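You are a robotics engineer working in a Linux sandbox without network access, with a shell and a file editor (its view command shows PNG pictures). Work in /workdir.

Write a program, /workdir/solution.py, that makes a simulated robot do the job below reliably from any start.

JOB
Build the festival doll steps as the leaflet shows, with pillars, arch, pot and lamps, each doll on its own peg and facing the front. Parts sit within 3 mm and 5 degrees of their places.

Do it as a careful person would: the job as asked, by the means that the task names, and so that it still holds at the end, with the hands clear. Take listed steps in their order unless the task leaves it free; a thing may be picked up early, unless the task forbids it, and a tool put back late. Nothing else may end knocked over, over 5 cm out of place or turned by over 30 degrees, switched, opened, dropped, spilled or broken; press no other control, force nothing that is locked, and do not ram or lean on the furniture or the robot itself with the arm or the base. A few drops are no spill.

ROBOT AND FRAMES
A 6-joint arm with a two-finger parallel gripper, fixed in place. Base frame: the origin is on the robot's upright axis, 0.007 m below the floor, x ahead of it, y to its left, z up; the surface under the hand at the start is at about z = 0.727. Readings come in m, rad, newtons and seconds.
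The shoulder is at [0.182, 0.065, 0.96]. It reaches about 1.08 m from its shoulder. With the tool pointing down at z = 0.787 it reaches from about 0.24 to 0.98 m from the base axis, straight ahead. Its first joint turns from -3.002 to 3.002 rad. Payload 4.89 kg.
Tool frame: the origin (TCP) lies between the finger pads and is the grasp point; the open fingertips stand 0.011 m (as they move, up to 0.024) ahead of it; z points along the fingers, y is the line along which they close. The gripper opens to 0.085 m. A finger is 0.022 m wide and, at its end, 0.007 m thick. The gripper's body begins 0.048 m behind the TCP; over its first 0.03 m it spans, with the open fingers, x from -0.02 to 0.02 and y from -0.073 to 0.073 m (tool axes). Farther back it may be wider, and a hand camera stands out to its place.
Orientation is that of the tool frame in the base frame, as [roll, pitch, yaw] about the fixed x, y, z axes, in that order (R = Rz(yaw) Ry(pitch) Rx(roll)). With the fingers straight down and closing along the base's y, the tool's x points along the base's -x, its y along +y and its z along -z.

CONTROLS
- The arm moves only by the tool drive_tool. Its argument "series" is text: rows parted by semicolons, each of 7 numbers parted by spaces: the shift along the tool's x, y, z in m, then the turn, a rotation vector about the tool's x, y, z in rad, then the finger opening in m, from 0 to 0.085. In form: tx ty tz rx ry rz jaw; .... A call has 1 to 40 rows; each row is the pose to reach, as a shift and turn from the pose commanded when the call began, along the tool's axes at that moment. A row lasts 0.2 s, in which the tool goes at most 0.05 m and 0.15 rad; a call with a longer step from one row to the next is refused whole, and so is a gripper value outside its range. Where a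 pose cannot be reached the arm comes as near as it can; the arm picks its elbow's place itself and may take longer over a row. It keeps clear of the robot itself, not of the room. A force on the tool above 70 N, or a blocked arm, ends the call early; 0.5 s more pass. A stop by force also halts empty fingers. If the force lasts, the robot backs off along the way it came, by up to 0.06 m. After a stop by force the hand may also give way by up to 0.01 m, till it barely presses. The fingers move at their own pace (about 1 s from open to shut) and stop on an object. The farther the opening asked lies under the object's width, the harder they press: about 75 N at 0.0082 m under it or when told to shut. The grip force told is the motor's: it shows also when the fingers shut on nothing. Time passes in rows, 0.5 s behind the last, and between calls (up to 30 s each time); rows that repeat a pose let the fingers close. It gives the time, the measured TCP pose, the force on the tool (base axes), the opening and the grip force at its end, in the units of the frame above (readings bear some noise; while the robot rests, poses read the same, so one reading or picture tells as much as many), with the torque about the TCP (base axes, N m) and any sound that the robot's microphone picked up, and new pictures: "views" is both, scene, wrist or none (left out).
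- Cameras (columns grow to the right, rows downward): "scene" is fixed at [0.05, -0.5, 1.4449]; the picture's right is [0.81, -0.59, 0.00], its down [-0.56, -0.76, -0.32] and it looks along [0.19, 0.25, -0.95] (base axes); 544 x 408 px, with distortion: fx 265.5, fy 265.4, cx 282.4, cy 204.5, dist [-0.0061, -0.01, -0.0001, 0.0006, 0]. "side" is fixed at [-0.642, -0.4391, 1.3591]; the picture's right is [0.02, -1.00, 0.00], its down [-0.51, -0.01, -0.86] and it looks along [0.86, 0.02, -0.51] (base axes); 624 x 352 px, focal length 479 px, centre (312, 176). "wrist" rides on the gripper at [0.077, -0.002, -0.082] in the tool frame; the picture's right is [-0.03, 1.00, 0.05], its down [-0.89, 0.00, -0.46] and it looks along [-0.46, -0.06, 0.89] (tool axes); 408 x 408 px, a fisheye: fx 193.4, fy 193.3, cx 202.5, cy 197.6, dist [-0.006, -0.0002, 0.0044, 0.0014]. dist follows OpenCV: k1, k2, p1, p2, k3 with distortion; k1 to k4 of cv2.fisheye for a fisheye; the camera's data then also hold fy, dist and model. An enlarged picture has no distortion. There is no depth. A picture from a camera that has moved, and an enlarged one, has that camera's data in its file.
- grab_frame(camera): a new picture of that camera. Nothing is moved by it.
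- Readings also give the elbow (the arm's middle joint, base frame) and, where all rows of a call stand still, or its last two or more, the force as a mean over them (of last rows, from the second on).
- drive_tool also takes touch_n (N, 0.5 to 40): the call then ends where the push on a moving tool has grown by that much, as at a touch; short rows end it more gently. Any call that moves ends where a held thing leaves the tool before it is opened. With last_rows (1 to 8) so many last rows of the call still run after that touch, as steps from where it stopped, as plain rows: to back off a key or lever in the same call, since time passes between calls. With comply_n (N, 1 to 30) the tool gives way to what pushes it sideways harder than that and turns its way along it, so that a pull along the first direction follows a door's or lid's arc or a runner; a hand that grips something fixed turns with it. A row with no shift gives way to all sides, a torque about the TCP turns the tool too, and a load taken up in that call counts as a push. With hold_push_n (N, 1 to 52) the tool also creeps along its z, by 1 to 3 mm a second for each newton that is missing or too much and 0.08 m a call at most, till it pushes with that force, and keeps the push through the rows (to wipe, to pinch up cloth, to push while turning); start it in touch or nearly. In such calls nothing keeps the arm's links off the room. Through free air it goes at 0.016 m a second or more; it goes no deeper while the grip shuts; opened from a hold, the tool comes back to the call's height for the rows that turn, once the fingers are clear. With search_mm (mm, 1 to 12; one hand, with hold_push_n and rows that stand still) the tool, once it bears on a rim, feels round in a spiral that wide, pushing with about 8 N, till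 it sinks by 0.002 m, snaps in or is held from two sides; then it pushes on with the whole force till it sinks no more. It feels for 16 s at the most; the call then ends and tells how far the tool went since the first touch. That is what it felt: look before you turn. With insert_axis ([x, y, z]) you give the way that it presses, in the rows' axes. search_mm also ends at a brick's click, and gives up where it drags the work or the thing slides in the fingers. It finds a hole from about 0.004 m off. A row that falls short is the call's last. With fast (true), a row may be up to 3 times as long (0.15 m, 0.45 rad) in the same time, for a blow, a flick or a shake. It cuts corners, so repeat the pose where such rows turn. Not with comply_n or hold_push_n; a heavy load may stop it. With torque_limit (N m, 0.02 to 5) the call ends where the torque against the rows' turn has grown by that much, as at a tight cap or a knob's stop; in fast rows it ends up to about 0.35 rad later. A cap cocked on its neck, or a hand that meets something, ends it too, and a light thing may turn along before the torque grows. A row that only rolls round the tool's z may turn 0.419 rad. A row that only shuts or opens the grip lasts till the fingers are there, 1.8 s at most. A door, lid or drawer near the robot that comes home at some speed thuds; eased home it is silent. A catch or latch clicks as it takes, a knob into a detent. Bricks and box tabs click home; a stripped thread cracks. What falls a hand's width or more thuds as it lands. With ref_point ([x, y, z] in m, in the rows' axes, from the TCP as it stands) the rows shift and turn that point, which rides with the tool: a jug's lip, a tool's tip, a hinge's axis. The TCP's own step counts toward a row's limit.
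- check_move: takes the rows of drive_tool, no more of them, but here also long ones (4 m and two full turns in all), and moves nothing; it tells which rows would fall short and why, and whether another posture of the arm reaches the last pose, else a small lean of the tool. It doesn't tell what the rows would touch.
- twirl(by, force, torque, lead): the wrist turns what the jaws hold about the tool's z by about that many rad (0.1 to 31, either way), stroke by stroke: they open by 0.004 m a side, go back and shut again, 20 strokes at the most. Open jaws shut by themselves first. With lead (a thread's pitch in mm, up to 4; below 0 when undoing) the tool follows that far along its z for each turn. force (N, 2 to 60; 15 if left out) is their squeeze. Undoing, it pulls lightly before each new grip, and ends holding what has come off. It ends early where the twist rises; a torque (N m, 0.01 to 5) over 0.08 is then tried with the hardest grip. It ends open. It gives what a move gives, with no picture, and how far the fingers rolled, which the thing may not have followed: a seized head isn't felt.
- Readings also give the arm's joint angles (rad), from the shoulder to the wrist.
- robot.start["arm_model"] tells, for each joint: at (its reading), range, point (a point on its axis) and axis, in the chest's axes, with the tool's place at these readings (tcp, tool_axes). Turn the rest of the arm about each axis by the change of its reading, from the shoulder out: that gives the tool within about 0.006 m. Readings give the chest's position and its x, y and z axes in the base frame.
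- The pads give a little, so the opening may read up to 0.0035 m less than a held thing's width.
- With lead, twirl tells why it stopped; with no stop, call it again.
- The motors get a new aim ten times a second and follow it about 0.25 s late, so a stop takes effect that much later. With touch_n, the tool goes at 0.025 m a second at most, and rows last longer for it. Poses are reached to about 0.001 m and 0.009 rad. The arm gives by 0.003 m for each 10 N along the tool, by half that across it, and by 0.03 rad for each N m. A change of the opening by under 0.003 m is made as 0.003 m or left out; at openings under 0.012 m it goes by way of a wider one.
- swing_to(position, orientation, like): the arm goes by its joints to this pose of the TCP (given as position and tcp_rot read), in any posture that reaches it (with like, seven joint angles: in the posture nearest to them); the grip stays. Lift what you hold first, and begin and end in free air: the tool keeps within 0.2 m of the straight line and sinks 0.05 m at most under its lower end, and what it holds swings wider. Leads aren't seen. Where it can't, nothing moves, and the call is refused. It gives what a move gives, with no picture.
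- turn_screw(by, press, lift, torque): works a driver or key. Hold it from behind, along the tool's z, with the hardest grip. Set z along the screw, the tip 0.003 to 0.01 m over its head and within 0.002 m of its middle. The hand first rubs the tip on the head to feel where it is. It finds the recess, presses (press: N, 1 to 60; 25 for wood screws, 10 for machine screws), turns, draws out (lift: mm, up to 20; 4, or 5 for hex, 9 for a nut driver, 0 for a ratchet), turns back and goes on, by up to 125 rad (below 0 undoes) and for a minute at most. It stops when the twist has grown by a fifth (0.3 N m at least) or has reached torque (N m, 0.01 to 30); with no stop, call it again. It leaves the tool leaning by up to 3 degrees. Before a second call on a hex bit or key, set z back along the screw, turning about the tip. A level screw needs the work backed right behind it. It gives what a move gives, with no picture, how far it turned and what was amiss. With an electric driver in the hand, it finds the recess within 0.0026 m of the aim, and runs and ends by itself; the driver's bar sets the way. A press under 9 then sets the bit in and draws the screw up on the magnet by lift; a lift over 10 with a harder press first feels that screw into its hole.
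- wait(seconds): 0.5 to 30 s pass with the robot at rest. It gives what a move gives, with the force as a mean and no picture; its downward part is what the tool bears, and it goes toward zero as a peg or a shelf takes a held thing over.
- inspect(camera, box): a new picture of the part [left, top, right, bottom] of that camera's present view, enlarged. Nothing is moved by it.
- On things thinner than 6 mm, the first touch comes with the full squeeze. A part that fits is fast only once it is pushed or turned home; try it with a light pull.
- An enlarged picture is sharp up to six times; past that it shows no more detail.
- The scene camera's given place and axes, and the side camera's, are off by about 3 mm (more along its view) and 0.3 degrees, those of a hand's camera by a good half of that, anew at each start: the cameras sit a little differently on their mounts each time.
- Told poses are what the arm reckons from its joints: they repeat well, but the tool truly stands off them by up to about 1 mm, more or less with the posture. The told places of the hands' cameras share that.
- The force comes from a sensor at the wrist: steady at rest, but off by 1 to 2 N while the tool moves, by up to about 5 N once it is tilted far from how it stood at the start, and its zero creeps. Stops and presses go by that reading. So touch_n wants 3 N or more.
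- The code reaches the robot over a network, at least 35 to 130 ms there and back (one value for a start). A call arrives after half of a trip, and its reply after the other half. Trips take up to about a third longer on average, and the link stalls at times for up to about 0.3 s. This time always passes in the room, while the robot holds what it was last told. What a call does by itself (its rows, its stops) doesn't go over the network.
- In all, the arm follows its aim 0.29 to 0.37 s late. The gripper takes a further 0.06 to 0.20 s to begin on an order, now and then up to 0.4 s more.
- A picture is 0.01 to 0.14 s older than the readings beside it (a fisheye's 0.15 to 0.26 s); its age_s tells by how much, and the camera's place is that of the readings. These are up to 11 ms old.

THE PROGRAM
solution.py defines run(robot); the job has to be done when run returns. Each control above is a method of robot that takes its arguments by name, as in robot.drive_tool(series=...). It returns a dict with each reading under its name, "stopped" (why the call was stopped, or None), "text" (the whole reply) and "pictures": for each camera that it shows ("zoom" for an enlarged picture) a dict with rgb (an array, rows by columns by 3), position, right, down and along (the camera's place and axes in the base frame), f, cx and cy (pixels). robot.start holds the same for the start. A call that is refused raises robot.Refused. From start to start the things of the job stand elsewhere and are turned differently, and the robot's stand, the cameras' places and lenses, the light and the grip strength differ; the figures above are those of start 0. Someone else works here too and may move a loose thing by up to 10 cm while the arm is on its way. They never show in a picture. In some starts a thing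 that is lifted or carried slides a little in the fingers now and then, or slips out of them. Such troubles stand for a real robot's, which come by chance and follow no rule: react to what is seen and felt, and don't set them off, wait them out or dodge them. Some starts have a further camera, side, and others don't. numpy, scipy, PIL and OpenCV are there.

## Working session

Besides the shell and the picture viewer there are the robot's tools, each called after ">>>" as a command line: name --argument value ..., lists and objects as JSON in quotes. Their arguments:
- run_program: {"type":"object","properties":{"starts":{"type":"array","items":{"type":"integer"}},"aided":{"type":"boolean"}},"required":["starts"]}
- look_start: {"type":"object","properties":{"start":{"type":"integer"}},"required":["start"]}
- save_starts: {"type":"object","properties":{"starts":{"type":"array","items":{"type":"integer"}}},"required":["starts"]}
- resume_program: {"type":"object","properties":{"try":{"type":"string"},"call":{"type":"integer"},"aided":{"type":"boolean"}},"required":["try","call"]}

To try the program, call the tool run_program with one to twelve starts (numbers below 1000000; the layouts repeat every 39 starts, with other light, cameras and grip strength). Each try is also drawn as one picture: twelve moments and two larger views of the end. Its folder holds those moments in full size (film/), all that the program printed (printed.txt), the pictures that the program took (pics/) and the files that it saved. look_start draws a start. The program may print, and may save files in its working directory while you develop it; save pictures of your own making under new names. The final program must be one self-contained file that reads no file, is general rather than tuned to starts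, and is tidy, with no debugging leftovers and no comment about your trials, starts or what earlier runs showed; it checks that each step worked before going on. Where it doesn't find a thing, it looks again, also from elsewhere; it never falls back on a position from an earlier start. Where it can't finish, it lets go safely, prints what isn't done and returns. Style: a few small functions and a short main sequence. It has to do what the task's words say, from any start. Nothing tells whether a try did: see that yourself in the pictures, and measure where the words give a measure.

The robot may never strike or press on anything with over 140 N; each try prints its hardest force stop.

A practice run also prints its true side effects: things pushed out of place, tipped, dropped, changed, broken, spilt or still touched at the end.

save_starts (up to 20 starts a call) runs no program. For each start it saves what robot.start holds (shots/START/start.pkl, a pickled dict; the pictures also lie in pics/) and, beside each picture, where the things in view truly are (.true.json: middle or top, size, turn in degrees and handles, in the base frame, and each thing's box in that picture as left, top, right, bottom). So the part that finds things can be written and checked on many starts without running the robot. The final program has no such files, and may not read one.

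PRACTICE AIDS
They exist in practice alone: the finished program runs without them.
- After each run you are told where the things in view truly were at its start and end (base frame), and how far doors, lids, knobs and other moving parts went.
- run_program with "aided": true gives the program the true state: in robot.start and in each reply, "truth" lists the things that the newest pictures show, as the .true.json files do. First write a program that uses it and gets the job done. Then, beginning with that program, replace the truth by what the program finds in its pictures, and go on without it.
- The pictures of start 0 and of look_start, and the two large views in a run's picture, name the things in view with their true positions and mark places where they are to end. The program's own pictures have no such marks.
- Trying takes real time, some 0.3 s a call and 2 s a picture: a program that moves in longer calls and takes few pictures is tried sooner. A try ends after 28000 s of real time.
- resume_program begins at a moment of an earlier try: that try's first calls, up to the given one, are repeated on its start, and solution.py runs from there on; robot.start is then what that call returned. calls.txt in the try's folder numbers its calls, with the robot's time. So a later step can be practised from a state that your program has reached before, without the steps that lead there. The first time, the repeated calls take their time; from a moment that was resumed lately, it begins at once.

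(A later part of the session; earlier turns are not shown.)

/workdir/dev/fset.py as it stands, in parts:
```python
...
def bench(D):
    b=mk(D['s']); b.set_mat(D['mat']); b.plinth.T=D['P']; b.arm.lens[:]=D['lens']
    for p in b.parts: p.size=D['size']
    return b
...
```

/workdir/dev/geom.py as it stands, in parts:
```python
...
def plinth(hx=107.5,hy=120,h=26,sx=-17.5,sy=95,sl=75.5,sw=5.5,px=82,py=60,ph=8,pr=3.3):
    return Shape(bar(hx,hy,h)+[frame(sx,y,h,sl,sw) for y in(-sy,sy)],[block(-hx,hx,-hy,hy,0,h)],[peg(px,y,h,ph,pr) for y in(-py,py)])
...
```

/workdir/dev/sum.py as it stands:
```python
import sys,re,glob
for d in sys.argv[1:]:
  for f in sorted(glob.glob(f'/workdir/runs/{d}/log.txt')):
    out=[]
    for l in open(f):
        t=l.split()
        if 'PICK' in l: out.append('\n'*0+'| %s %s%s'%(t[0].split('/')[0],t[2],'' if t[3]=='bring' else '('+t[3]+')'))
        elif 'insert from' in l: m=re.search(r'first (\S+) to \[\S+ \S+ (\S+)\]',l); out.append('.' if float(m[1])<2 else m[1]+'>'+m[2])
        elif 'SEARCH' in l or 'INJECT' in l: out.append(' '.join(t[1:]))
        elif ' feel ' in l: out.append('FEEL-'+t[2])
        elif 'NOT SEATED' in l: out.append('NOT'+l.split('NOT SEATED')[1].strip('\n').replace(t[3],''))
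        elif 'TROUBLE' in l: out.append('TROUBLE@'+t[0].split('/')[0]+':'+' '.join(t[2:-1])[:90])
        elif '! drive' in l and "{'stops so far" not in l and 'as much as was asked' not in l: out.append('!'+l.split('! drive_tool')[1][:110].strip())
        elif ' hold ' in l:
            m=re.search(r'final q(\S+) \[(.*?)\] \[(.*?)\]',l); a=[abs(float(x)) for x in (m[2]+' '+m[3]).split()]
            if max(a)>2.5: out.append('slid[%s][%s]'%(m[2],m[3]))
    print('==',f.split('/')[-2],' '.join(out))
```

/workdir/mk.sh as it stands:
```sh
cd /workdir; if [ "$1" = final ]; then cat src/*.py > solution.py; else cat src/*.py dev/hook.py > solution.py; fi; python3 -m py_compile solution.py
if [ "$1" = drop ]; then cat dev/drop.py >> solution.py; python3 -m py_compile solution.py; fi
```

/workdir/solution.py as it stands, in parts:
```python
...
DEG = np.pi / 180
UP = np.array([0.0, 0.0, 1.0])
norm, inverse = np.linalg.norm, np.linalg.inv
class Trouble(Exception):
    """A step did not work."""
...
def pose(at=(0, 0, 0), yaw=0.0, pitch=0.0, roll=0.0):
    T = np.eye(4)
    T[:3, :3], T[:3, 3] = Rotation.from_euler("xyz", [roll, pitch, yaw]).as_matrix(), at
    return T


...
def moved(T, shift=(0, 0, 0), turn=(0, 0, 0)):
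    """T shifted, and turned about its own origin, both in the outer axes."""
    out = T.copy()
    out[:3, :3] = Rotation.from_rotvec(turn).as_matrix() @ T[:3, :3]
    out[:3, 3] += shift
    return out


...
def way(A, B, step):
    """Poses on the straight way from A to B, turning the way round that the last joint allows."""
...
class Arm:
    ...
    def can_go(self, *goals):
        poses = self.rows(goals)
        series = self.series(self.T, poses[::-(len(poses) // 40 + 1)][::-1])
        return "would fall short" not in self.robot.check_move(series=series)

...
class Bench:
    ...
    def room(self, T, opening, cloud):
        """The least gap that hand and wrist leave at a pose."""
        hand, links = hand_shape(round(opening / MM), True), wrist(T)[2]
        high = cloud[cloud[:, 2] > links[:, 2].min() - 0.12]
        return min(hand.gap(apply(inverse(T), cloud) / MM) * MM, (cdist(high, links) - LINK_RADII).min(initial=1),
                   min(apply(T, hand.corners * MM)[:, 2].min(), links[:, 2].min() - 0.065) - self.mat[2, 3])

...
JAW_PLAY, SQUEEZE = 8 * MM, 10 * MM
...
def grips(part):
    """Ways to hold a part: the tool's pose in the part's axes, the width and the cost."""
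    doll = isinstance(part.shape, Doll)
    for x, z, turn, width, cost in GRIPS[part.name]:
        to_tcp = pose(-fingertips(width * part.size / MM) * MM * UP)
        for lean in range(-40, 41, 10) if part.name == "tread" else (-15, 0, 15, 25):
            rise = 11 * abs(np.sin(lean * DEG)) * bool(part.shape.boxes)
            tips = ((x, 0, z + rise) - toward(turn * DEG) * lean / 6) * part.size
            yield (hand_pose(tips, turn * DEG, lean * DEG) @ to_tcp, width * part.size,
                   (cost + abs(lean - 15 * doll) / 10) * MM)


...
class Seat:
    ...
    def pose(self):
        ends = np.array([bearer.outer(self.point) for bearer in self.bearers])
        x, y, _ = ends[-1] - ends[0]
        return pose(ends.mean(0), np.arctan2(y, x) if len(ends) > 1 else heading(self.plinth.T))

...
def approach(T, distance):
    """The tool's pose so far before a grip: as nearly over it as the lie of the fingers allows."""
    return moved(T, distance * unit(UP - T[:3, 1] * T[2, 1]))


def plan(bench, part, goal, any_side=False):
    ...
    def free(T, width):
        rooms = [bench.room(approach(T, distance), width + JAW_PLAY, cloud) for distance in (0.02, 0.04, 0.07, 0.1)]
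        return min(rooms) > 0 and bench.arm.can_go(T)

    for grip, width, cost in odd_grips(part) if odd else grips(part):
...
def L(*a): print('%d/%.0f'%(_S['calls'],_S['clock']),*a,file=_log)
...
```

View /workdir/v/a.png

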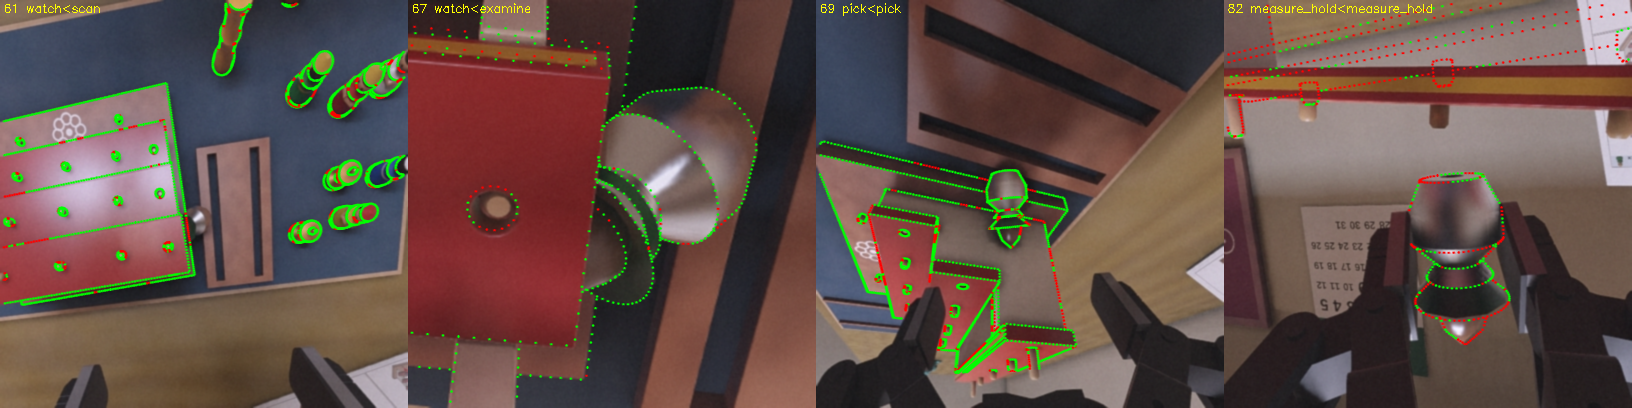

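```bash
cd /workdir && cat > dev/e44.py <<'EOF'
from dev.ed import *
sub('h_build','''        rooms = [bench.room(approach(T, distance), width + JAW_PLAY, cloud) for distance in (0.02, 0.04, 0.07, 0.1)]
        return min(rooms) > 0 and bench.arm.can_go(T)
''','''        near = approach(T, 0.04)
        path = way(T, near, 0.01) + way(near, moved(near, 0.1 * UP), 0.01)
        return all(bench.room(P, width + JAW_PLAY, cloud) > 0 for P in path) and bench.arm.can_go(T)
''')
sub('h_build','''        for lean in range(-40, 41, 10) if part.name == "tread" else (-15, 0, 15, 25):
''','''        for lean in leans if width > 10 else [0]:
''')
sub('h_build','''    doll = isinstance(part.shape, Doll)
    for x, z, turn''','''    doll, leans = isinstance(part.shape, Doll), range(-40, 41, 10) if part.name == "tread" else (-15, 0, 15, 25)
    for x, z, turn''')
EOF
python3 -m dev.e44 && cat > dev/shift.py <<'EOF'
# ---- development: pretend that things were moved
_put=put; _N=[0]
def put(b,name,*a):
    _N[0]+=1
    k={1:(.05,.03,15),2:(.004,-.003,1.5),3:(-.02,.015,-6),5:(.002,.002,0.5),6:(0,.0528,0)}.get(_N[0])
    if k:
        M=b.plinth.T@pose((*k[:2],0),k[2]*DEG)@inverse(b.plinth.T); L('INJECT shift',k)
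        for p in b.parts:
            if p.seat or p is b.plinth: p.T=M@p.T
    if _N[0]==8: raise Trouble('test over')
    return _put(b,name,*a)
EOF
sh mk.sh; cat dev/shift.py >> solution.py
```

```text
(no output)
```

>>> run_program --starts '[166,163]' --aided true

```text
start 166: the program ran to its end; ended at 969 s after 492 calls; force stops 0; side effects: none; picture: runs/035_start166/film.png
truly, at the start (base frame, m): doll steps plinth middle [0.319, -0.326, 0.75], turned -151.0 degrees; white stepped side middle [0.462, -0.256, 0.808], turned 47.0 degrees; white stepped side middle [0.493, -0.221, 0.808], turned 47.0 degrees; red tread middle [0.038, -0.43, 0.753], turned 47.0 degrees; red tread middle [0.092, -0.48, 0.753], turned -129.0 degrees; red tread middle [0.131, -0.53, 0.753], turned 49.0 degrees; gold pillar middle [0.358, -0.148, 0.783], turned -36.0 degrees; gold pillar middle [0.367, -0.079, 0.783], turned -77.0 degrees; green arch middle [0.21, -0.589, 0.759], turned 47.0 degrees; white doll middle [0.5, -0.024, 0.76], turned 25.0 degrees; orange doll middle [0.436, 0.017, 0.763], turned 114.0 degrees; purple doll middle [0.465, -0.067, 0.76], turned -72.0 degrees; blue doll middle [0.529, -0.116, 0.765], turned 77.0 degrees; pink doll middle [0.48, -0.165, 0.764], turned 167.0 degrees; yellow doll middle [0.567, -0.071, 0.765], turned -128.0 degrees; red doll middle [0.387, -0.048, 0.769], turned -142.0 degrees
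truly, at the end (base frame, m): doll steps plinth middle [0.32, -0.326, 0.75], turned -151.0 degrees; white stepped side middle [0.25, -0.384, 0.814], turned -151.0 degrees; white stepped side middle [0.407, -0.297, 0.814], turned -151.0 degrees; red tread middle [0.038, -0.429, 0.753], turned 48.0 degrees; red tread middle [0.092, -0.48, 0.753], turned -129.0 degrees; red tread middle [0.131, -0.53, 0.753], turned 49.0 degrees; gold pillar middle [0.359, -0.148, 0.783], turned -36.0 degrees; gold pillar middle [0.367, -0.079, 0.783], turned -77.0 degrees; green arch middle [0.21, -0.589, 0.759], turned 47.0 degrees; white doll middle [0.5, -0.024, 0.76], turned 25.0 degrees; orange doll middle [0.436, 0.017, 0.763], turned 114.0 degrees; purple doll middle [0.465, -0.067, 0.76], turned -72.0 degrees; blue doll middle [0.529, -0.116, 0.765], turned 77.0 degrees; pink doll middle [0.48, -0.165, 0.764], turned 167.0 degrees; yellow doll middle [0.567, -0.071, 0.765], turned -128.0 degrees; red doll middle [0.387, -0.048, 0.769], turned -142.0 degrees
Trying again: the seat of the side is not where it was
Trying again: the tread does not go home
Trying again: the tread does not go home
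Not finished: the tread does not go home. Not in place: tread, tread, tread, arch, pillar, pillar, lamp, lamp, pot, red, green, blue, yellow, pink, orange, white, purple
real 1418 s, cpu 131 s, 116 views

start 163: the program ran to its end; ended at 1240 s after 602 calls; force stops 0; side effects: none; picture: runs/035_start163/film.png
truly, at the start (base frame, m): doll steps plinth middle [0.42, -0.211, 0.747], turned -124.0 degrees; white stepped side middle [0.544, -0.136, 0.804], turned 52.0 degrees; white stepped side middle [0.573, -0.099, 0.804], turned 52.0 degrees; red tread middle [0.152, -0.34, 0.75], turned 46.0 degrees; red tread middle [0.214, -0.377, 0.75], turned 46.0 degrees; red tread middle [0.267, -0.437, 0.75], turned 34.0 degrees; gold pillar middle [0.439, -0.037, 0.779], turned 6.0 degrees; gold pillar middle [0.437, 0.005, 0.779], turned 24.0 degrees; green arch middle [0.327, -0.482, 0.756], turned 52.0 degrees; white doll middle [0.5, 0.136, 0.757], turned 54.0 degrees; orange doll middle [0.47, 0.092, 0.76], turned 77.0 degrees; purple doll middle [0.456, 0.052, 0.757], turned 176.0 degrees; blue doll middle [0.633, 0.049, 0.762], turned 32.0 degrees; pink doll middle [0.673, -0.032, 0.761], turned 135.0 degrees; yellow doll middle [0.511, 0.019, 0.762], turned 36.0 degrees; red doll middle [0.647, -0.074, 0.766], turned 172.0 degrees
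truly, at the end (base frame, m): doll steps plinth middle [0.421, -0.211, 0.747], turned -124.0 degrees; white stepped side middle [0.385, -0.293, 0.81], turned -124.0 degrees; white stepped side middle [0.485, -0.147, 0.81], turned -124.0 degrees; red tread middle [0.153, -0.34, 0.75], turned 46.0 degrees; red tread middle [0.214, -0.377, 0.75], turned 46.0 degrees; red tread middle [0.268, -0.435, 0.75], turned 34.0 degrees; gold pillar middle [0.439, -0.037, 0.779], turned 6.0 degrees; gold pillar middle [0.437, 0.005, 0.779], turned 24.0 degrees; green arch middle [0.327, -0.482, 0.756], turned 52.0 degrees; white doll middle [0.5, 0.136, 0.757], turned 54.0 degrees; orange doll middle [0.47, 0.093, 0.76], turned 77.0 degrees; purple doll middle [0.456, 0.052, 0.757], turned 176.0 degrees; pink doll middle [0.673, -0.032, 0.761], turned 135.0 degrees; yellow doll middle [0.511, 0.019, 0.762], turned 36.0 degrees; red doll middle [0.647, -0.074, 0.766], turned 172.0 degrees; green doll middle [0.56, 0.095, 0.764], turned 10.0 degrees
Trying again: the seat of the side is not where it was
Trying again: the seat of the tread is not where it was
Trying again: the tread does not go home
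Trying again: the tread does not go home
Not finished: the tread does not go home. Not in place: tread, tread, tread, arch, pillar, pillar, lamp, lamp, pot, red, green, blue, yellow, pink, orange, white, purple
real 1860 s, cpu 149 s, 132 views
```

```bash
cd /workdir && python3 dev/sum.py '035*' | head -80; cat mk.sh; wc -l src/*.py
```

```text
== 035_start163 INJECT shift (0.05, 0.03, 15) | 64 side TROUBLE@76:the seat of the side is not where it was FEEL-set_down | 105 side 9.5>0.1 INJECT shift (0.004, -0.003, 1.5) | 138 side 10.4>10.4 10.2>10.3 9.1>-0.2 INJECT shift (-0.02, 0.015, -6) | 188 tread TROUBLE@200:the seat of the tread is not where it was FEEL-set_down | 228 tread 7.7>4.2 7.3>4.2 7.7>3.9 7.5>3.7 7.6>4.3 8.1>4.0 8.3>4.1 7.6>4.2 7.9>4.3 8.3>4.1 TROUBLE@334:the tread does not go home FEEL-set_down | 362 tread 8.1>4.6 7.4>4.1 7.3>4.2 8.0>8.1 7.4>4.1 7.6>3.9 8.1>8.0 7.4>4.0 7.4>4.2 7.4>4.0 TROUBLE@467:the tread does not go home FEEL-set_down | 495 tread 7.4>4.1 7.5>4.0 7.5>3.9 7.6>3.9 8.2>4.0 8.0>4.1 8.1>8.0 7.5>4.4 8.3>8.0 7.7>4.2 TROUBLE@591:the tread does not go home FEEL-set_down
== 035_start166 INJECT shift (0.05, 0.03, 15) | 64 side FEEL-insert FEEL-insert FEEL-insert FEEL-insert TROUBLE@87:the seat of the side is not where it was FEEL-set_down | 116 side . INJECT shift (0.004, -0.003, 1.5) | 148 side 11.1>11.4 . INJECT shift (-0.02, 0.015, -6) | 185 tread FEEL-insert FEEL-insert FEEL-insert FEEL-insert FEEL-insert FEEL-insert FEEL-insert FEEL-insert FEEL-insert FEEL-insert TROUBLE@225:the tread does not go home FEEL-set_down | 254 tread 8.9>8.7 7.9>7.9 7.8>7.8 slid[2.0 0.2 3.9][-0.4 -0.0 0.2] 7.9>7.8 6.7>3.7 7.9>8.0 7.4>3.9 7.4>3.7 8.1>7.7 7.9>3.7 TROUBLE@351:the tread does not go home FEEL-set_down | 380 tread 8.1>3.8 7.0>3.9 8.5>8.5 7.4>3.6 7.0>3.5 7.5>7.6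 7.3>3.3 7.5>7.4 7.4>7.5 6.4>3.6 TROUBLE@481:the tread does not go home FEEL-set_down
cd /workdir; if [ "$1" = final ]; then cat src/*.py > solution.py; else cat src/*.py dev/hook.py > solution.py; fi; python3 -m py_compile solution.py
if [ "$1" = drop ]; then cat dev/drop.py >> solution.py; python3 -m py_compile solution.py; fi
   71 src/a_geo.py
  168 src/b_shapes.py
   84 src/c_kit.py
  148 src/d_see.py
  209 src/e_find.py
  151 src/f_arm.py
  284 src/g_bench.py
  337 src/h_build.py
 1452 total
```

```bash
cd /workdir && cat src/g_bench.py src/h_build.py
```

```text
# ---------------------------------------------------------------- what stands where

ELBOW_ROOM = 0.58  # how far from the mat's middle the elbow may stand out into the unseen room behind the robot


class Part(Body):
    def __init__(self, name, T=None, size=KIT_SIZE):
        super().__init__(KIT[name], T, size)
        self.name, self.seat, self.last, self.dropped, self.tried = name, None, None, False, []
        self.palette, self.least_match = dict(PALETTE), 0.11

    def at(self, T):
        """A twin of the part at that pose."""
        twin = copy(self)
        twin.T = T
        return twin

    def learn_colours(self, views, others):
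        colours, names = seen_colours(self, views, others)
        self.palette.update({name: np.median(colours[names == name], 0) for name in set(names)})
        self.least_match = 0.155

    def lose(self):
        self.T, self.last = None, self.at(self.T)

    def outline(self):
        return self.outer(self.shape.corners)

    def overlaps(self, body):
        core = self.outer([self.shape.box.mean(0) * (1, 1, k) for k in (0.4, 0.8)])
        return body.shape.gap(body.inner(core)) < 1

    def fallen(self):
        return tilt(self.T) > 25 * DEG


class Bench:
    """The parts on the mat, and the moves and looks that keep clear of them."""

    def __init__(self, robot):
        self.arm, self.opening = Arm(robot), OPEN
        self.mat = self.held = self.hold = self.taken_from = None
        self.parts = [Part(name) for name in KIT for _ in range(COUNTS.get(name, 1))]
        self.plinth, self.rack, self.leaflet = self.parts[0], Body(RACK), Body(LEAFLET_ROOM)

    def others(self, *skip):
        if self.held:
            self.held.T = self.arm.T @ self.hold
        return [b for b in (self.rack, *self.parts) if b.T is not None and b not in skip]

    def lost(self):
        return [part for part in self.parts if part.T is None]

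    def last_seen(self):
        return [part.last for part in self.lost() if part.last]

    def cloud(self, *skip):
        """Points on all that is to be kept clear of; a lost part may still be near where it was."""
        return np.vstack([b.outer(b.shape.cloud) for b in (self.leaflet, *self.others(*skip), *self.last_seen())])

    def room(self, T, opening, cloud):
        """The least gap that hand and wrist leave at a pose."""
        hand, links = hand_shape(round(opening / MM), True), wrist(T)[2]
        high = cloud[cloud[:, 2] > links[:, 2].min() - 0.12]
        return min(hand.gap(apply(inverse(T), cloud) / MM) * MM, (cdist(high, links) - LINK_RADII).min(initial=1),
                   min(apply(T, hand.corners * MM)[:, 2].min(), links[:, 2].min() - 0.065) - self.mat[2, 3])

    def elbow_room(self, T):
        return ELBOW_ROOM - apply(inverse(self.mat), elbow(T))[1]

    def passable(self, T, cloud):
        if self.held and self.held.shape.gap(apply(inverse(T @ self.hold), cloud) / self.held.size) < 29:
            return False
        openings = [self.arm.width] + [OPEN] * (not self.held and self.arm.width < OPEN - MM)
        return all(self.room(T, opening, cloud) > 15 * MM for opening in openings)

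    def lifted(self, T, cloud):
        """The lowest pose at or over T where the hand, with what it holds, is well clear of everything."""
        while not self.passable(T, cloud):
            T = moved(T, 0.015 * UP)
        return T

    def route(self, goal):
        """A low, free way to the goal, bowed outward or inward if need be; None if the arm can't go there."""
        start, cloud = self.arm.T, self.cloud(self.held)
        floor = np.median([start[2, 3], goal[2, 3], self.mat[2, 3] + 0.15])
        if self.held:
            floor = self.mat[2, 3] + 0.27 if self.lost() else min(start[2, 3], goal[2, 3])
        A, B = (moved(T, (floor - T[2, 3]) * UP) for T in (start, goal))
        straight = [A, *way(A, B, 0.035)]
        middle = straight[len(straight) // 2]
        for bow in (0, 0.06, 0.12, 0.2, -0.1, -0.2):
            bend = moved(middle, bow * unit((middle[:3, 3] - FIRST_AXIS) * (1, 1, 0)))
            line = [start, *way(A, bend, 0.036), *way(bend, B, 0.036)[:-1], goal]
            heights, k = np.array([self.lifted(T, cloud)[2, 3] for T in line]), np.arange(len(line))
            heights = (heights - 0.03 * np.maximum(abs(k - k[:, None]) - 1, 0)).max(1)
            line = [moved(T, (z - T[2, 3]) * UP) for T, z in zip(line, heights)]
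            poses = [line[0], *line, line[-1], goal]
            if min(map(self.elbow_room, poses)) > min(self.elbow_room(line[0]) - 0.01, 0) and self.arm.can_go(*poses):
                return poses
        return None

    def travel(self, goal):
        route = self.route(goal)
        if route is None:
            raise Trouble("there is no free way")
        self.arm.go(*route)

    def watch(self, points, yaw, slant=40 * DEG, distance=0.24, lean=0.0, screens=()):
        """Looks at the points from the side of yaw, or from the nearest side that is free and not behind a screen."""
        def usable(T):
            return (reachable(T) and self.elbow_room(T) > 0.01 and self.passable(T, cloud)
                    and not any(body.hides(target[None], (T @ self.arm.mount)[:3, 3]) for body in screens))

        target, cloud = (points.min(0) + points.max(0)) / 2, self.cloud(self.held)
        changes = product(np.arange(-12, 12) * 15 * DEG, np.arange(0, 0.25, 0.04))
        poses = (self.arm.viewpoint(target, distance + more, yaw + turn, slant, lean)
                 for turn, more in sorted(changes, key=lambda c: abs(c[0]) + 8 * c[1]))
        for T in islice(filter(usable, poses), 20):
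            if route := self.route(T):
                self.arm.go(*route)
                return self.arm.look(points)
        raise Trouble("there is no free place to look from")

    def set_mat(self, T):
        """Takes this as the mat's pose, with y toward the robot, and leaves room for the leaflet behind it."""
        self.mat = T @ pose(yaw=np.pi * (T[:2, 1] @ T[:2, 3] > 0))
        self.leaflet.T = self.mat @ pose((0, -MAT[1] / 2 - 0.07, 0), roll=0.25)

    def stations(self):
        return list(apply(self.mat, [(x, 0, 0) for x in (-0.29, -0.1, 0.1, 0.29)]))

    def scan(self, places, turns):
        """Pictures of the table round these places: at a slant from the robot's side, so turned, and for 0 from above."""
        self.arm.jaw = OPEN
        return [self.watch(ring(x, y, self.mat[2, 3], 0.19), heading(self.mat) + (90 + turn) * DEG,
                           (25 if turn else -5) * DEG, 0.37, (10 if turn else -15) * DEG)
                for turn in turns for x, y, _ in places[::1 if turn else -1]]

    def plinth_guesses(self, views):
        survey = Survey(views, self.mat, MAT + 0.14, 4 * MM)
        return [self.plinth.at(T) for yaw in range(0, 360, 90)
                for T in survey.sweep(self.plinth, pose(), np.arange(yaw, yaw + 90, 3) * DEG, 2)]

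    def calibrate(self, views):
        """Measures the plinth from all round, and by it the kit's size and the camera's true place."""
        plinth, home = self.plinth, wrist(hand_pose(self.plinth.T[:3, 3], 0))[0] + np.pi
        more = [self.watch(plinth.outline(), home + turn * DEG, (lean + 15) * DEG, 0.3, lean * DEG)
                for turn, lean in zip(range(-135, 141, 55), (20, -20) * 3)]
        for _ in range(2):
            fit(plinth, views + more, leeway(3, 5, 0, 1) + [0.02] + [3 * MM] * 3 + [0.004] * 3 + [0], 5 * MM,
                lens=self.arm.lens)
        for part in self.parts:
            part.size = plinth.size
        mat = find_mat(views)
        self.set_mat(moved(mat, (plinth.T[2, 3] - mat[2, 3]) * UP))

    def sunk(self, part):
        """Whether the part would reach into the table or the plinth."""
        points, core = part.outer(part.shape.cloud), self.plinth.shape.boxes[0] + [[3], [-3]]
        return (points[:, 2] < self.mat[2, 3] - 0.01).mean() > 0.05 or not box_gap(core, self.plinth.inner(points)).all()

    def match(self, part, views, spread, reach=6 * MM):
        """Fits a part to the views, and tells how well its edges and colours agree with them; over 1 counts as seen."""
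        others, views = self.others(part), [view for view in views if view.shows(part.outline()).any()]
        if any(map(part.overlaps, others)) or colour_match(part, views, others) < 0.12:
            return 0.0
        quality, colour = fit(part, views, spread, reach, others), colour_match(part, views, others)
        colour = min(12 * colour, 2.45) if part.shape.boxes else colour / part.least_match
        shown = sum(view.shows(part.outer(part.shape.skin[0][::3]), others).mean() for view in views)
        return quality ** 2 * colour * min(shown / 1.5, 1) * (not self.sunk(part))

    def standing_guesses(self, survey, part):
        """Places where something like this part stands on the mat, or for a tread lies on the battens."""
        side, tread = part.name == "side", part.name == "tread"
        yaws = np.arange(0, 360 if side else 180, 2) * DEG if part.shape.boxes else [0]
        rests = [pose(8 * part.size * UP, pitch=a * DEG) for a in (0, -5, 5)] if tread else [pose()]
        return [part.at(T) for rest in rests for T in survey.sweep(part, rest, yaws, 30 if side else 12)]

    def identify(self, guesses, views, spread):
        """Shares the guessed places out among the lost parts, so that all together they match best."""
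        scores = {guess: self.match(guess, views, spread) * (1 + 0.05 * guess.T[2, 2]) for guess in guesses}
        guesses, places = sorted((g for g in guesses if scores[g] > 0.5), key=scores.get, reverse=True), {}
        for guess in guesses:
            places.setdefault(next(filter(guess.overlaps, places), guess), {}).setdefault(guess.name, guess)
        table = [[rivals.get(part.name) for rivals in places.values()] for part in self.lost()] or [[]]
        pairs = linear_sum_assignment([[scores.get(guess, 0) ** 0.5 for guess in row] for row in table], maximize=True)
        chosen = [table[i][j] for i, j in zip(*pairs)]
        for guess in sorted(guesses, key=lambda g: g not in chosen):
            part = next((p for p in self.lost() if p.name == guess.name), None)
            if part and self.match(guess, views, spread, 3 * MM) > 1:
                part.T = guess.T

    def find_standing(self, survey):
        for kind in ("side", "tread", "arch", None):
            lost = [p for p in self.lost() if (p.name if p.shape.boxes else None) == kind]
            guesses = [g for part in {p.name: p for p in lost}.values() for g in self.standing_guesses(survey, part)]
            self.identify(guesses, survey.views, leeway(4, 1, 3 * (kind == "tread"), 2))
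            if kind == "side" and sum(p.T is not None for p in lost) == 2:
                self.rack.T = moved(lost[0].T, (lost[1].T - lost[0].T)[:3, 3] / 2)

    def take_stock(self):
        """Finds the mat, the plinth on it, and then the loose parts."""
        views = []
        for turn in (30, 60, 45):
            scene = self.arm.robot.grab_frame(camera="scene")["pictures"]["scene"]
            self.set_mat(find_mat([View(scene), *views]))
            views = self.scan(self.stations(), (-turn, 0, turn))
            quality, plinth = max(((fit(g, views, leeway(5, 8, 0, 3) + [0.03] + [0] * 7, 12 * MM, lens=self.arm.lens), g)
                                   for g in self.plinth_guesses(views)), key=lambda f: f[0], default=(0, None))
            if quality > 0.42:
                self.plinth.T, self.plinth.size = plinth.T, plinth.size
                self.calibrate(views)
                self.find_standing(Survey(views, self.mat, MAT + 0.2))
                for part in self.others(self.rack):
                    part.learn_colours(views, self.others(part))
                return self.find_lost()
        raise Trouble("the plinth was not found")

    def missing(self, views):
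        """The loose parts that these views should show, and don't."""
        gone = []
        for part in self.parts[1:]:
            if part.T is not None and not part.seat:
                others, twin = self.others(part), part.at(part.T)
                showing = [view for view in views if view.shows(part.outer(part.shape.cloud[::7]), others).mean() > 0.6]
                if showing and fit(twin, showing, leeway(1, 0.5, 0.5, 0.5), 2 * MM, others) < 0.35:
                    gone.append(part)
        return gone

    def search(self, place):
        """Looks for the lost parts round a place, where they may stand or lie anyhow."""
        views, centre = self.scan([place], (-90, -40, 0, 40, 90)), np.r_[place[:2], self.mat[2, 3]]
        for part in self.missing(views):
            part.lose()
        survey = Survey(views, pose(centre), (0.4, 0.4))
        guesses = [p.at(moved(p.T, -fall * MM * UP)) for p in self.last_seen() for fall in range(0, 61, 5)]
        ground = np.vstack([*survey.grid[::2, ::2], self.cloud()])
        ground = ground[norm(ground - centre, axis=1) < 0.2]
        for part in self.lost():
            guesses += self.standing_guesses(survey, part)
            guesses += [part.at(T) for T in hunt(part, views, self.others(), ground)]
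        self.identify(guesses, views, leeway(4, 4, 4, 4))

    def find_lost(self):
        """Searches where the lost parts were last, then all over the mat, then farther off."""
        last = [part.outline().mean(0) for part in self.last_seen()]
        stations = sorted(self.stations(), key=lambda place: sum(norm(place - at) for at in last))
        for place in last + stations + [p for at in last for p in ring(*at, 0.16, 5)[1:]]:
            if self.lost():
                with suppress(Trouble):
                    self.search(place)

    def follow_plinth(self):
        """Looks whether the plinth has been moved, with all that is built on it."""
        views, built = self.scan([self.plinth.T[:3, 3]], (-60, 0, 60)), [p for p in self.parts if p.seat]
        back = inverse(self.plinth.T)
        for guess in (self.plinth.at(self.plinth.T), *self.plinth_guesses(views)):
            on_it = [p.at(guess.T @ back @ p.T) for p in built]
            if fit(guess, views, leeway(3, 0, 0, 1), 8 * MM, on_it) > 0.65:
                for part in (self.plinth, *built):
                    part.T = guess.T @ back @ part.T
                return

    def examine(self, part):
        """Measures a part from two sides, a doll also from its front."""
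        yaws, views, others, doll = [], [], self.others(part), isinstance(part.shape, Doll)
        spread = leeway(3, 2, 3 if part.shape.boxes or part.fallen() else 1, 3)
        yaw, self.arm.jaw = heading(self.arm.T), OPEN
        while len(views) < 2 or (doll and len(views) < 3 and abs(wrap(yaw - np.array(yaws))).min() > 30 * DEG):
            if part.shape.boxes:
                views.append(self.watch(part.outline(), yaw, 35 * DEG, 0.27, 15 * DEG))
            else:
                views.append(self.watch(part.outline(), yaw, (28 if part.fallen() else 40) * DEG, screens=others))
< truncated lines 275-308 >
...ps(width * part.size / MM) * MM * UP)
        for lean in leans if width > 10 else [0]:
            rise = 11 * abs(np.sin(lean * DEG)) * bool(part.shape.boxes)
            tips = ((x, 0, z + rise) - toward(turn * DEG) * lean / 6) * part.size
            yield (hand_pose(tips, turn * DEG, lean * DEG) @ to_tcp, width * part.size,
                   (cost + abs(lean - 15 * doll) / 10) * MM)


def odd_grips(part):
    """Ways, as for grips, to take a fallen side or turned part from any direction."""
    height, endwise = part.shape.box[1, 2], 90 * DEG
    if part.name == "side":
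        spots = [(pose((-50, 0, z), 90 * DEG), 50) for z in (104, 112)] + [(pose((67, 0, 21), roll=endwise), 42)]
    elif part.name == "pillar":
        spots = [(pose(z * UP), width) for z, width in ((79, 22), (46, 20), (9, 22), (63, 17), (30, 17))]
    else:
        z, width = {"lamp": (28, 23), "pot": (20, 31)}.get(part.name, (15, 2 * part.shape.box[1, 0]))
        spots = [(pose(z * UP), width), (pose(height / 2 * UP, roll=endwise), height)]
    for k, (spot, width) in enumerate(spots):
        spot[:3, 3], width = spot[:3, 3] * part.size, width * part.size
        hand = hand_shape(round((width + JAW_PLAY) / MM), True)
        for lean in np.outer((-1, 1), (43, 56, 68, 90, 115, 140)).flat:
            for past in (0, -3, -6) if part.shape.boxes else (8, 6, 4.5, 3):
                grip = spot @ hand_pose((0, 0, 0), 0, lean * DEG) @ pose((past - fingertips(width / MM)) * MM * UP)
                if hand.gap(apply(inverse(grip), part.shape.cloud * part.size) / MM) > 1:
                    yield grip, width, 2 * (k - past) * MM


class Seat:
    """A part's place: on a point of one part that stands already, or across the points of two."""

    def __init__(self, plinth, bearers, point):
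        self.plinth, self.bearers, self.point = plinth, bearers, np.array(point, float)
        cloud = bearers[0].shape.cloud
        self.depth = (cloud[norm((cloud - point)[:, :2], axis=1) < 5, 2].max() - point[2]) * plinth.size

    def pose(self):
        ends = np.array([bearer.outer(self.point) for bearer in self.bearers])
        x, y, _ = ends[-1] - ends[0]
        return pose(ends.mean(0), np.arctan2(y, x) if len(ends) > 1 else heading(self.plinth.T))

    def holds(self, part, slack):
        off = inverse(self.pose()) @ part.T
        turn = {"pillar": 0, "lamp": 0, "pot": 0, "tread": wrap(2 * heading(off)) / 2,
                "arch": wrap(2 * heading(off)) / 2}.get(part.name, heading(off))
        return norm(off[:3, 3]) < 2.5 * MM and max(tilt(off), abs(turn)) < slack


def approach(T, distance):
    """The tool's pose so far before a grip: as nearly over it as the lie of the fingers allows."""
    return moved(T, distance * unit(UP - T[:3, 1] * T[2, 1]))


def plan(bench, part, goal, any_side=False):
    """The roomiest grip that suits the part both where it is and at the goal, with its width, or None.

    The axes of a part that is alike from several sides are turned to the side by which it is to be held.
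    """
    cloud, found, doll = bench.cloud(part), [], isinstance(part.shape, Doll)
    odd = part.fallen() and part.name not in ("tread", "arch") and (any_side or not doll)
    yaws = np.arange(-60, 61, 10) if doll and not any_side else np.arange(-180, 180, 180 if part.shape.boxes else 10)

    def rate(T, width):
        if abs(T[2, 1]) > 0.6 or not reachable(T):
            return -np.inf
        room = min(bench.room(T, width + JAW_PLAY, cloud), bench.elbow_room(moved(T, 0.09 * UP)))
        if room < (0.4 if part.shape.boxes or odd else 2) * MM:
            return -np.inf
        repeats = sum(norm((T - old)[:3, 3]) < 0.01 and abs(T[:, 1] @ old[:, 1]) > 0.9 for old in part.tried if odd)
        return min(room, 6 * MM) - (0.2 * abs(wrist(T)[1]) + 20 * abs(T[2, 1]) + 10 * repeats) * MM

    def free(T, width):
        near = approach(T, 0.04)
        path = way(T, near, 0.01) + way(near, moved(near, 0.1 * UP), 0.01)
        return all(bench.room(P, width + JAW_PLAY, cloud) > 0 for P in path) and bench.arm.can_go(T)

    for grip, width, cost in odd_grips(part) if odd else grips(part):
        turned = [grip @ pose(yaw=yaw * DEG) if part.name == "side" else pose(yaw=yaw * DEG) @ grip for yaw in yaws]
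        here = np.array([rate(part.T @ G, width) for G in turned])
        if here.max() == -np.inf:
            continue
        there = np.array([rate(goal @ G, width) for G in turned])
        if part.name == "side" or (doll and not odd):
            scores = here + there - cost - np.tanh(abs(yaws) / 60) * 3 * MM
            found += [(score, G, G, width) for score, G in zip(scores, turned)]
        else:
            found.append((here.max() + there.max() - cost, turned[here.argmax()], turned[there.argmax()], width))
    for score, here, there, width in sorted(found, key=lambda f: -f[0])[:24]:
        if score > -np.inf and free(part.T @ here, width) and free(goal @ there, width):
            part.T = part.T @ here @ inverse(there)
            return there, width
    return None


def pick(bench, part, grip, width):
    """Takes the part, after a last look at it and at its neighbours."""
    arm, near = bench.arm, approach(part.T @ grip, 0.04)
    clear = max(part.outline()[:, 2].max() + 0.04, bench.mat[2, 3] + 0.125, near[2, 3])
    above = bench.lifted(moved(near, (clear - near[2, 3]) * UP), bench.cloud(part))
    bench.travel(above)
    view = arm.look(ring(*part.T[:3, 3], 0.11))
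    for doubtful in bench.missing([view]):
        bench.examine(doubtful)
        bench.travel(above)
    fit(part, [view], leeway(1, 0, 0, 0.3), 2 * MM, bench.others(part))
    goal, bench.opening = part.T @ grip, width + JAW_PLAY
    part.tried.append(goal)
    arm.grip(bench.opening)
    if not arm.feel(approach(goal, 0.04), goal):
        arm.settle(goal, (0, 0, 0.015))
    elif norm((arm.T - goal)[:3, 3]) < 6 * MM:
        arm.go(approach(arm.T, 3 * MM))
    else:
        raise Trouble(f"the fingers met something on the way to the {part.name}")
    arm.grip(max(width - SQUEEZE, 0))
    if abs(arm.width - width) > 4 * MM:
        raise Trouble(f"the {part.name} is not in the fingers")
    bench.held, bench.hold, bench.taken_from, part.dropped = part, inverse(arm.T) @ part.T, part.T, False
    arm.go(moved(arm.T, 0.04 * UP), step=0.008)


def measure_hold(bench, also=()):
    """Looks how the part sits in the fingers, in which it may have slid; returns the view.

    One picture hardly tells depth, so a slide is believed only where it fits plainly better than none.
    """
    arm, part, others, found = bench.arm, bench.held, bench.others(bench.held), []
    view = arm.look(np.vstack([part.outline(), *also]))
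    for z, tip, spread, doubt in SLIDES:
        twin = part.at(moved(arm.T @ pose(pitch=tip * DEG) @ bench.hold, z * MM * UP))
        if spread:
            fit(twin, [view], spread, 5 * MM, others)
        rough = twin.T
        fit(twin, [view], leeway(1, 0, 0.5, 0.5), 3 * MM, others)
        cost = doubt / (2 if part.name == "arch" else 1) + 40 * abs((twin.T - rough)[:, 3] @ arm.T[:, 0])
        found.append((agreement(twin, view, others) - cost, twin.T))
    quality, T = max(found, key=lambda f: f[0])
    if quality < 0.35:
        raise Trouble(f"the {part.name} is not to be seen in the fingers")
    part.T, bench.hold = T, inverse(arm.T) @ T
    return view


def insert(bench, seat):
    """Lowers the held part a little in front of its seat, clear of the step behind, then onto the seat."""
    arm, front = bench.arm, 3 * MM * bench.plinth.T[:3, 0]
    low, high = (seat.depth + 4 * MM) * UP, (seat.depth + 0.03) * UP
    bench.travel(moved(seat.pose(), high + front) @ inverse(bench.hold))
    for nudge in (np.zeros(3), np.zeros(3), *(1.5 * MM * toward(heading(arm.T) + np.arange(8) * 135 * DEG))):
        view = measure_hold(bench, ring(*seat.pose()[:3, 3], 0.035))
        if 0 < max([fit(b, [view], leeway(0.7, 0, 0, 0.2), 2 * MM, bench.others(b)) for b in seat.bearers]) < 0.3:
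            raise Trouble(f"the seat of the {bench.held.name} is not where it was")
        goal = moved(seat.pose(), nudge) @ inverse(bench.hold)
        if not arm.feel(moved(goal, low + front)):
            arm.settle(moved(goal, low), bench.hold[:3, 3])
            arm.press(low[2])
            measure_hold(bench)
            proud = (bench.held.outline() - bench.held.at(seat.pose()).outline())[:, 2].max()
            if proud < np.clip(seat.depth / 2 - 0.5 * MM, 3 * MM, 5 * MM):
                return
        arm.go(moved(arm.T, (goal - arm.T)[2, 3] * UP + high), moved(goal, high + front), step=0.008)
    raise Trouble(f"the {bench.held.name} does not go home")


def release(bench):
    arm, cloud = bench.arm, bench.cloud()
    bench.held = None
    arm.grip(max(arm.jaw, bench.opening))
    arm.go(bench.lifted(arm.T, cloud), step=0.015)


def set_down(bench, goal):
    bench.travel(moved(goal, 0.03 * UP) @ inverse(bench.hold))
    measure_hold(bench)
    bench.arm.go(moved(goal, 0.012 * UP) @ inverse(bench.hold), step=0.008)
    bench.arm.feel(moved(bench.arm.T, -0.022 * UP), force=4, step=MM)
    release(bench)


def let_go(bench):
    """Frees the hand after a mishap; a part that it still holds goes back to where it was taken."""
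    for _ in range(2):
        bench.arm.grip(bench.arm.jaw)
        if bench.held and bench.arm.squeezes():
            try:
                set_down(bench, bench.taken_from)
            except Trouble as trouble:
                print("While putting a part back:", trouble)
    part = bench.held
    release(bench)
    if part:
        part.dropped = True
        part.lose()


def free_places(bench, part):
    """Poses for the part on the bare mat, the roomiest and nearest first: upright, then for a fallen part lying."""
    bare, radius = Survey(bench.scan(bench.stations(), [0]), bench.mat, MAT + 0.02).bare_spots()
    cloud = bench.cloud(part)
    room = np.minimum(cdist(bare[:, :2], cloud[:, :2]).min(1), 0.09) + np.minimum(radius, 0.05)
    worth = room - 0.05 * norm(bare - part.T[:3, 3], axis=1)
    spots = []
    for spot in bare[np.argsort(-worth)]:
        if all(norm(spot - other) > 0.05 for other in spots):
            spots.append(spot)
    _, half, height = part.shape.box[1] * part.size
    widest, roll = (11 * MM, 102) if isinstance(part.shape, Doll) or part.name == "pot" else (height / 2, 90)
    lying = [pose(half * UP, roll=side * roll * DEG) @ pose(-widest * UP) for side in (-1, 1) if part.fallen()]
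    for rests in ([pose()], lying):
        for spot, yaw, rest in product(spots[:4], (45, 90, 0, 135, -45, -90), rests):
            place = pose(spot, heading(bench.mat) + yaw * DEG) @ rest
            if part.shape.gap(apply(inverse(place), cloud) / part.size) > 8:
                yield place


def turn_aside(bench, part, seat):
    """Sets a part down where it can then be taken the way that its seat needs, or at least be stood up."""
    was, fallen = part.T, part.fallen()
    for place in free_places(bench, part) if plan(bench, part, was, any_side=True) else ():
        part.T = place
        if part.fallen():
            upright = pose((*place[:2, 3], bench.mat[2, 3]))
            onward = plan(bench, part, upright, any_side=True) or plan(bench, part, seat.pose())
        else:
            onward = fallen or plan(bench, part, seat.pose())
        part.T = was
        if onward and (grip := plan(bench, part, place, any_side=True)):
            pick(bench, part, *grip)
            return set_down(bench, place)
    raise Trouble(f"there is no room to take the {part.name}")


def bring(bench, part, seat, slack=3 * DEG):
    """Brings a part to its seat, until it is seen to sit there."""
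    part.seat, upset, troubles = None, part.T is None, []
    for _ in range(12):
        try:
            if upset:
                let_go(bench)
                bench.find_lost()
                bench.follow_plinth()
                upset = False
            if part.T is None:
                break
            bench.examine(part)
            if seat.holds(part, slack) and not part.dropped:
                part.seat = seat
                return part
            if grip := plan(bench, part, seat.pose()):
                pick(bench, part, *grip)
                insert(bench, seat)
                release(bench)
            else:
                turn_aside(bench, part, seat)
        except (Trouble, bench.arm.robot.Refused) as trouble:
            if troubles.count(str(trouble)) == 2:
                raise
            print("Trying again:", trouble)
            troubles.append(str(trouble))
            upset = True
    raise Trouble(f"the {part.name} " + ("was not found" if part.T is None else "could not be set in its place"))


def put(bench, name, bearers, point):
    """Sets the loose part of that name which is easiest to take."""
    def ease(part):
        if part.T is None:
            return -1
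        cloud = bench.cloud(part)
        return max(min(bench.room(part.T @ G, width + JAW_PLAY, cloud), 2 * MM) - cost for G, width, cost in grips(part))

    part = max((p for p in bench.parts if p.name == name and not p.seat), key=ease)
    return bring(bench, part, Seat(bench.plinth, bearers, point))


def put_row(bench, tread, *names):
    """Fills a tread's pegs, named from left to right; what needs the widest grip goes first."""
    for name in sorted(names, key=lambda name: -GRIPS[name][0][3] - (name == names[1])):
        put(bench, name, [tread], ((names.index(name) - 1) * DOLL_PITCH, 0, TREAD_TOP))


def build(bench):
    """The leaflet's steps, in their order; left and right are as seen from the front."""
    sides = [put(bench, "side", [bench.plinth], (SLOT_X, y, PLINTH_TOP - SLOT_DEPTH)) for y in (-SPAN, SPAN)]
    bottom, middle, top = [put(bench, "tread", sides, (x, 0, z)) for x, z in STEPS]
    put_row(bench, top, "red", "pot", "green")
    x, z = STEPS[-1]
    pillars = [put(bench, "pillar", [side], (x, 0, z + TREAD_TOP)) for side in sides]
    put(bench, "arch", pillars, (0, 0, PILLAR_TOP))
    put_row(bench, middle, "blue", "pink", "yellow")
    put_row(bench, bottom, "white", "orange", "purple")
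    for y in (-LAMP_Y, LAMP_Y):
        put(bench, "lamp", [bench.plinth], (LAMP_X, y, PLINTH_TOP))


def check(bench):
    """Looks once more at the parts that bear no others, and sets right any that has shifted."""
    for part in bench.parts[1:]:
        if not any(part in other.seat.bearers for other in bench.parts[1:]):
            bring(bench, part, part.seat, 4 * DEG)


def run(robot):
    bench = Bench(robot)
    try:
        bench.take_stock()
        build(bench)
        check(bench)
        print("The doll steps are built.")
    except (Trouble, robot.Refused) as trouble:
        with suppress(Trouble, robot.Refused):
            if bench.mat is not None:
                let_go(bench)
        print(f"Not finished: {trouble}. Not in place:", ", ".join(p.name for p in bench.parts[1:] if not p.seat))
```

```bash
cd /workdir && sed -n 262,284p src/g_bench.py; sed -n 1,32p src/h_build.py; cat dev/shift.py; cat dev/ed.py
```

```text
                    part.T = guess.T @ back @ part.T
                return

    def examine(self, part):
        """Measures a part from two sides, a doll also from its front."""
        yaws, views, others, doll = [], [], self.others(part), isinstance(part.shape, Doll)
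        spread = leeway(3, 2, 3 if part.shape.boxes or part.fallen() else 1, 3)
        yaw, self.arm.jaw = heading(self.arm.T), OPEN
        while len(views) < 2 or (doll and len(views) < 3 and abs(wrap(yaw - np.array(yaws))).min() > 30 * DEG):
            if part.shape.boxes:
                views.append(self.watch(part.outline(), yaw, 35 * DEG, 0.27, 15 * DEG))
            else:
                views.append(self.watch(part.outline(), yaw, (28 if part.fallen() else 40) * DEG, screens=others))
            yaws.append(heading(self.arm.T))
            if fit(part, views, spread, 6 * MM, others) < 0.5:
                part.lose()
                raise Trouble(f"the {part.name} is not where it was")
            if doll:
                find_facing(part, views, others)
            front = wrap(heading(part.T) - yaws[-1]) if doll else wrist(self.arm.T)[1] / 9
            yaw = yaws[-1] + (np.copysign(max(abs(front), 45 * DEG), front) if len(views) < 2 else front)


# ---------------------------------------------------------------- taking and setting parts

JAW_PLAY, SQUEEZE = 8 * MM, 10 * MM
GRIPS = {  # where the fingertips go (x, z), their turn, the part's width there, and a cost that counts like room
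    "side": [(-50, 90, 90, 50, 0)],
    "tread": [*((x, z, 0, 48, abs(x) / 10 + 1.5 * z) for x in range(-60, 61, 20) for z in (-5, -2, 2, 4.5)),
              *((0, 11, turn, 6.6, 40) for turn in (0, 90))],
    "arch": [(0, 16, 0, 12, 0)], "pillar": [(0, 62, 0, 22, 0), (0, 72, 0, 22, 1)], "lamp": [(0, 16, 0, 23, 0)],
    "pot": [(0, 14, 0, 31, 0), (0, 18, 0, 31, 1)],
    **dict.fromkeys(("red", "green", "blue", "yellow", "pink", "orange"), [(0, 20, 0, 24.5, 0)]),
    **dict.fromkeys(("white", "purple"), [(0, 5, 0, 30, 0), (0, 7, 0, 30, 3), (0, 20, 0, 24.5, 8)])}

SLIDES = [  # how a held part may have moved: its rise and tip, the spread about them, and how doubtful that is
    (0, 0, None, 0),
    *((z, 0, leeway(0, 4, 0, 0), 0.06) for z in (6, -2, -8, -14, -20, -26)),
    *((z, tip, leeway(1, 3, 2, 0.5), 0.08) for z in (0, -5) for tip in (-6, -3, 0, 3, 6)),
    *((z, tip, leeway(3, 3, 4, 2), 0.15) for z in (0, -8, -16) for tip in (-12, 0, 12))]


def grips(part):
    """Ways to hold a part: the tool's pose in the part's axes, the width and the cost."""
    doll, leans = isinstance(part.shape, Doll), range(-40, 41, 10) if part.name == "tread" else (-15, 0, 15, 25)
    for x, z, turn, width, cost in GRIPS[part.name]:
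        to_tcp = pose(-fingertips(width * part.size / MM) * MM * UP)
        for lean in leans if width > 10 else [0]:
            rise = 11 * abs(np.sin(lean * DEG)) * bool(part.shape.boxes)
            tips = ((x, 0, z + rise) - toward(turn * DEG) * lean / 6) * part.size
            yield (hand_pose(tips, turn * DEG, lean * DEG) @ to_tcp, width * part.size,
                   (cost + abs(lean - 15 * doll) / 10) * MM)


def odd_grips(part):
# ---- development: pretend that things were moved
_put=put; _N=[0]
def put(b,name,*a):
    _N[0]+=1
    k={1:(.05,.03,15),2:(.004,-.003,1.5),3:(-.02,.015,-6),5:(.002,.002,0.5),6:(0,.0528,0)}.get(_N[0])
    if k:
        M=b.plinth.T@pose((*k[:2],0),k[2]*DEG)@inverse(b.plinth.T); L('INJECT shift',k)
        for p in b.parts:
            if p.seat or p is b.plinth: p.T=M@p.T
    if _N[0]==8: raise Trouble('test over')
    return _put(b,name,*a)
def sub(f,a,b):
    f='/workdir/src/'+f+'.py' if '/' not in f else f
    s=open(f).read(); assert s.count(a)==1,(f,a,s.count(a)); open(f,'w').write(s.replace(a,b,1))
def span(f,a,b,new):
    f='/workdir/src/'+f+'.py' if '/' not in f else f
    s=open(f).read(); i=s.index(a); j=s.index(b,i) if b else len(s); open(f,'w').write(s[:i]+new+s[j:])
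```

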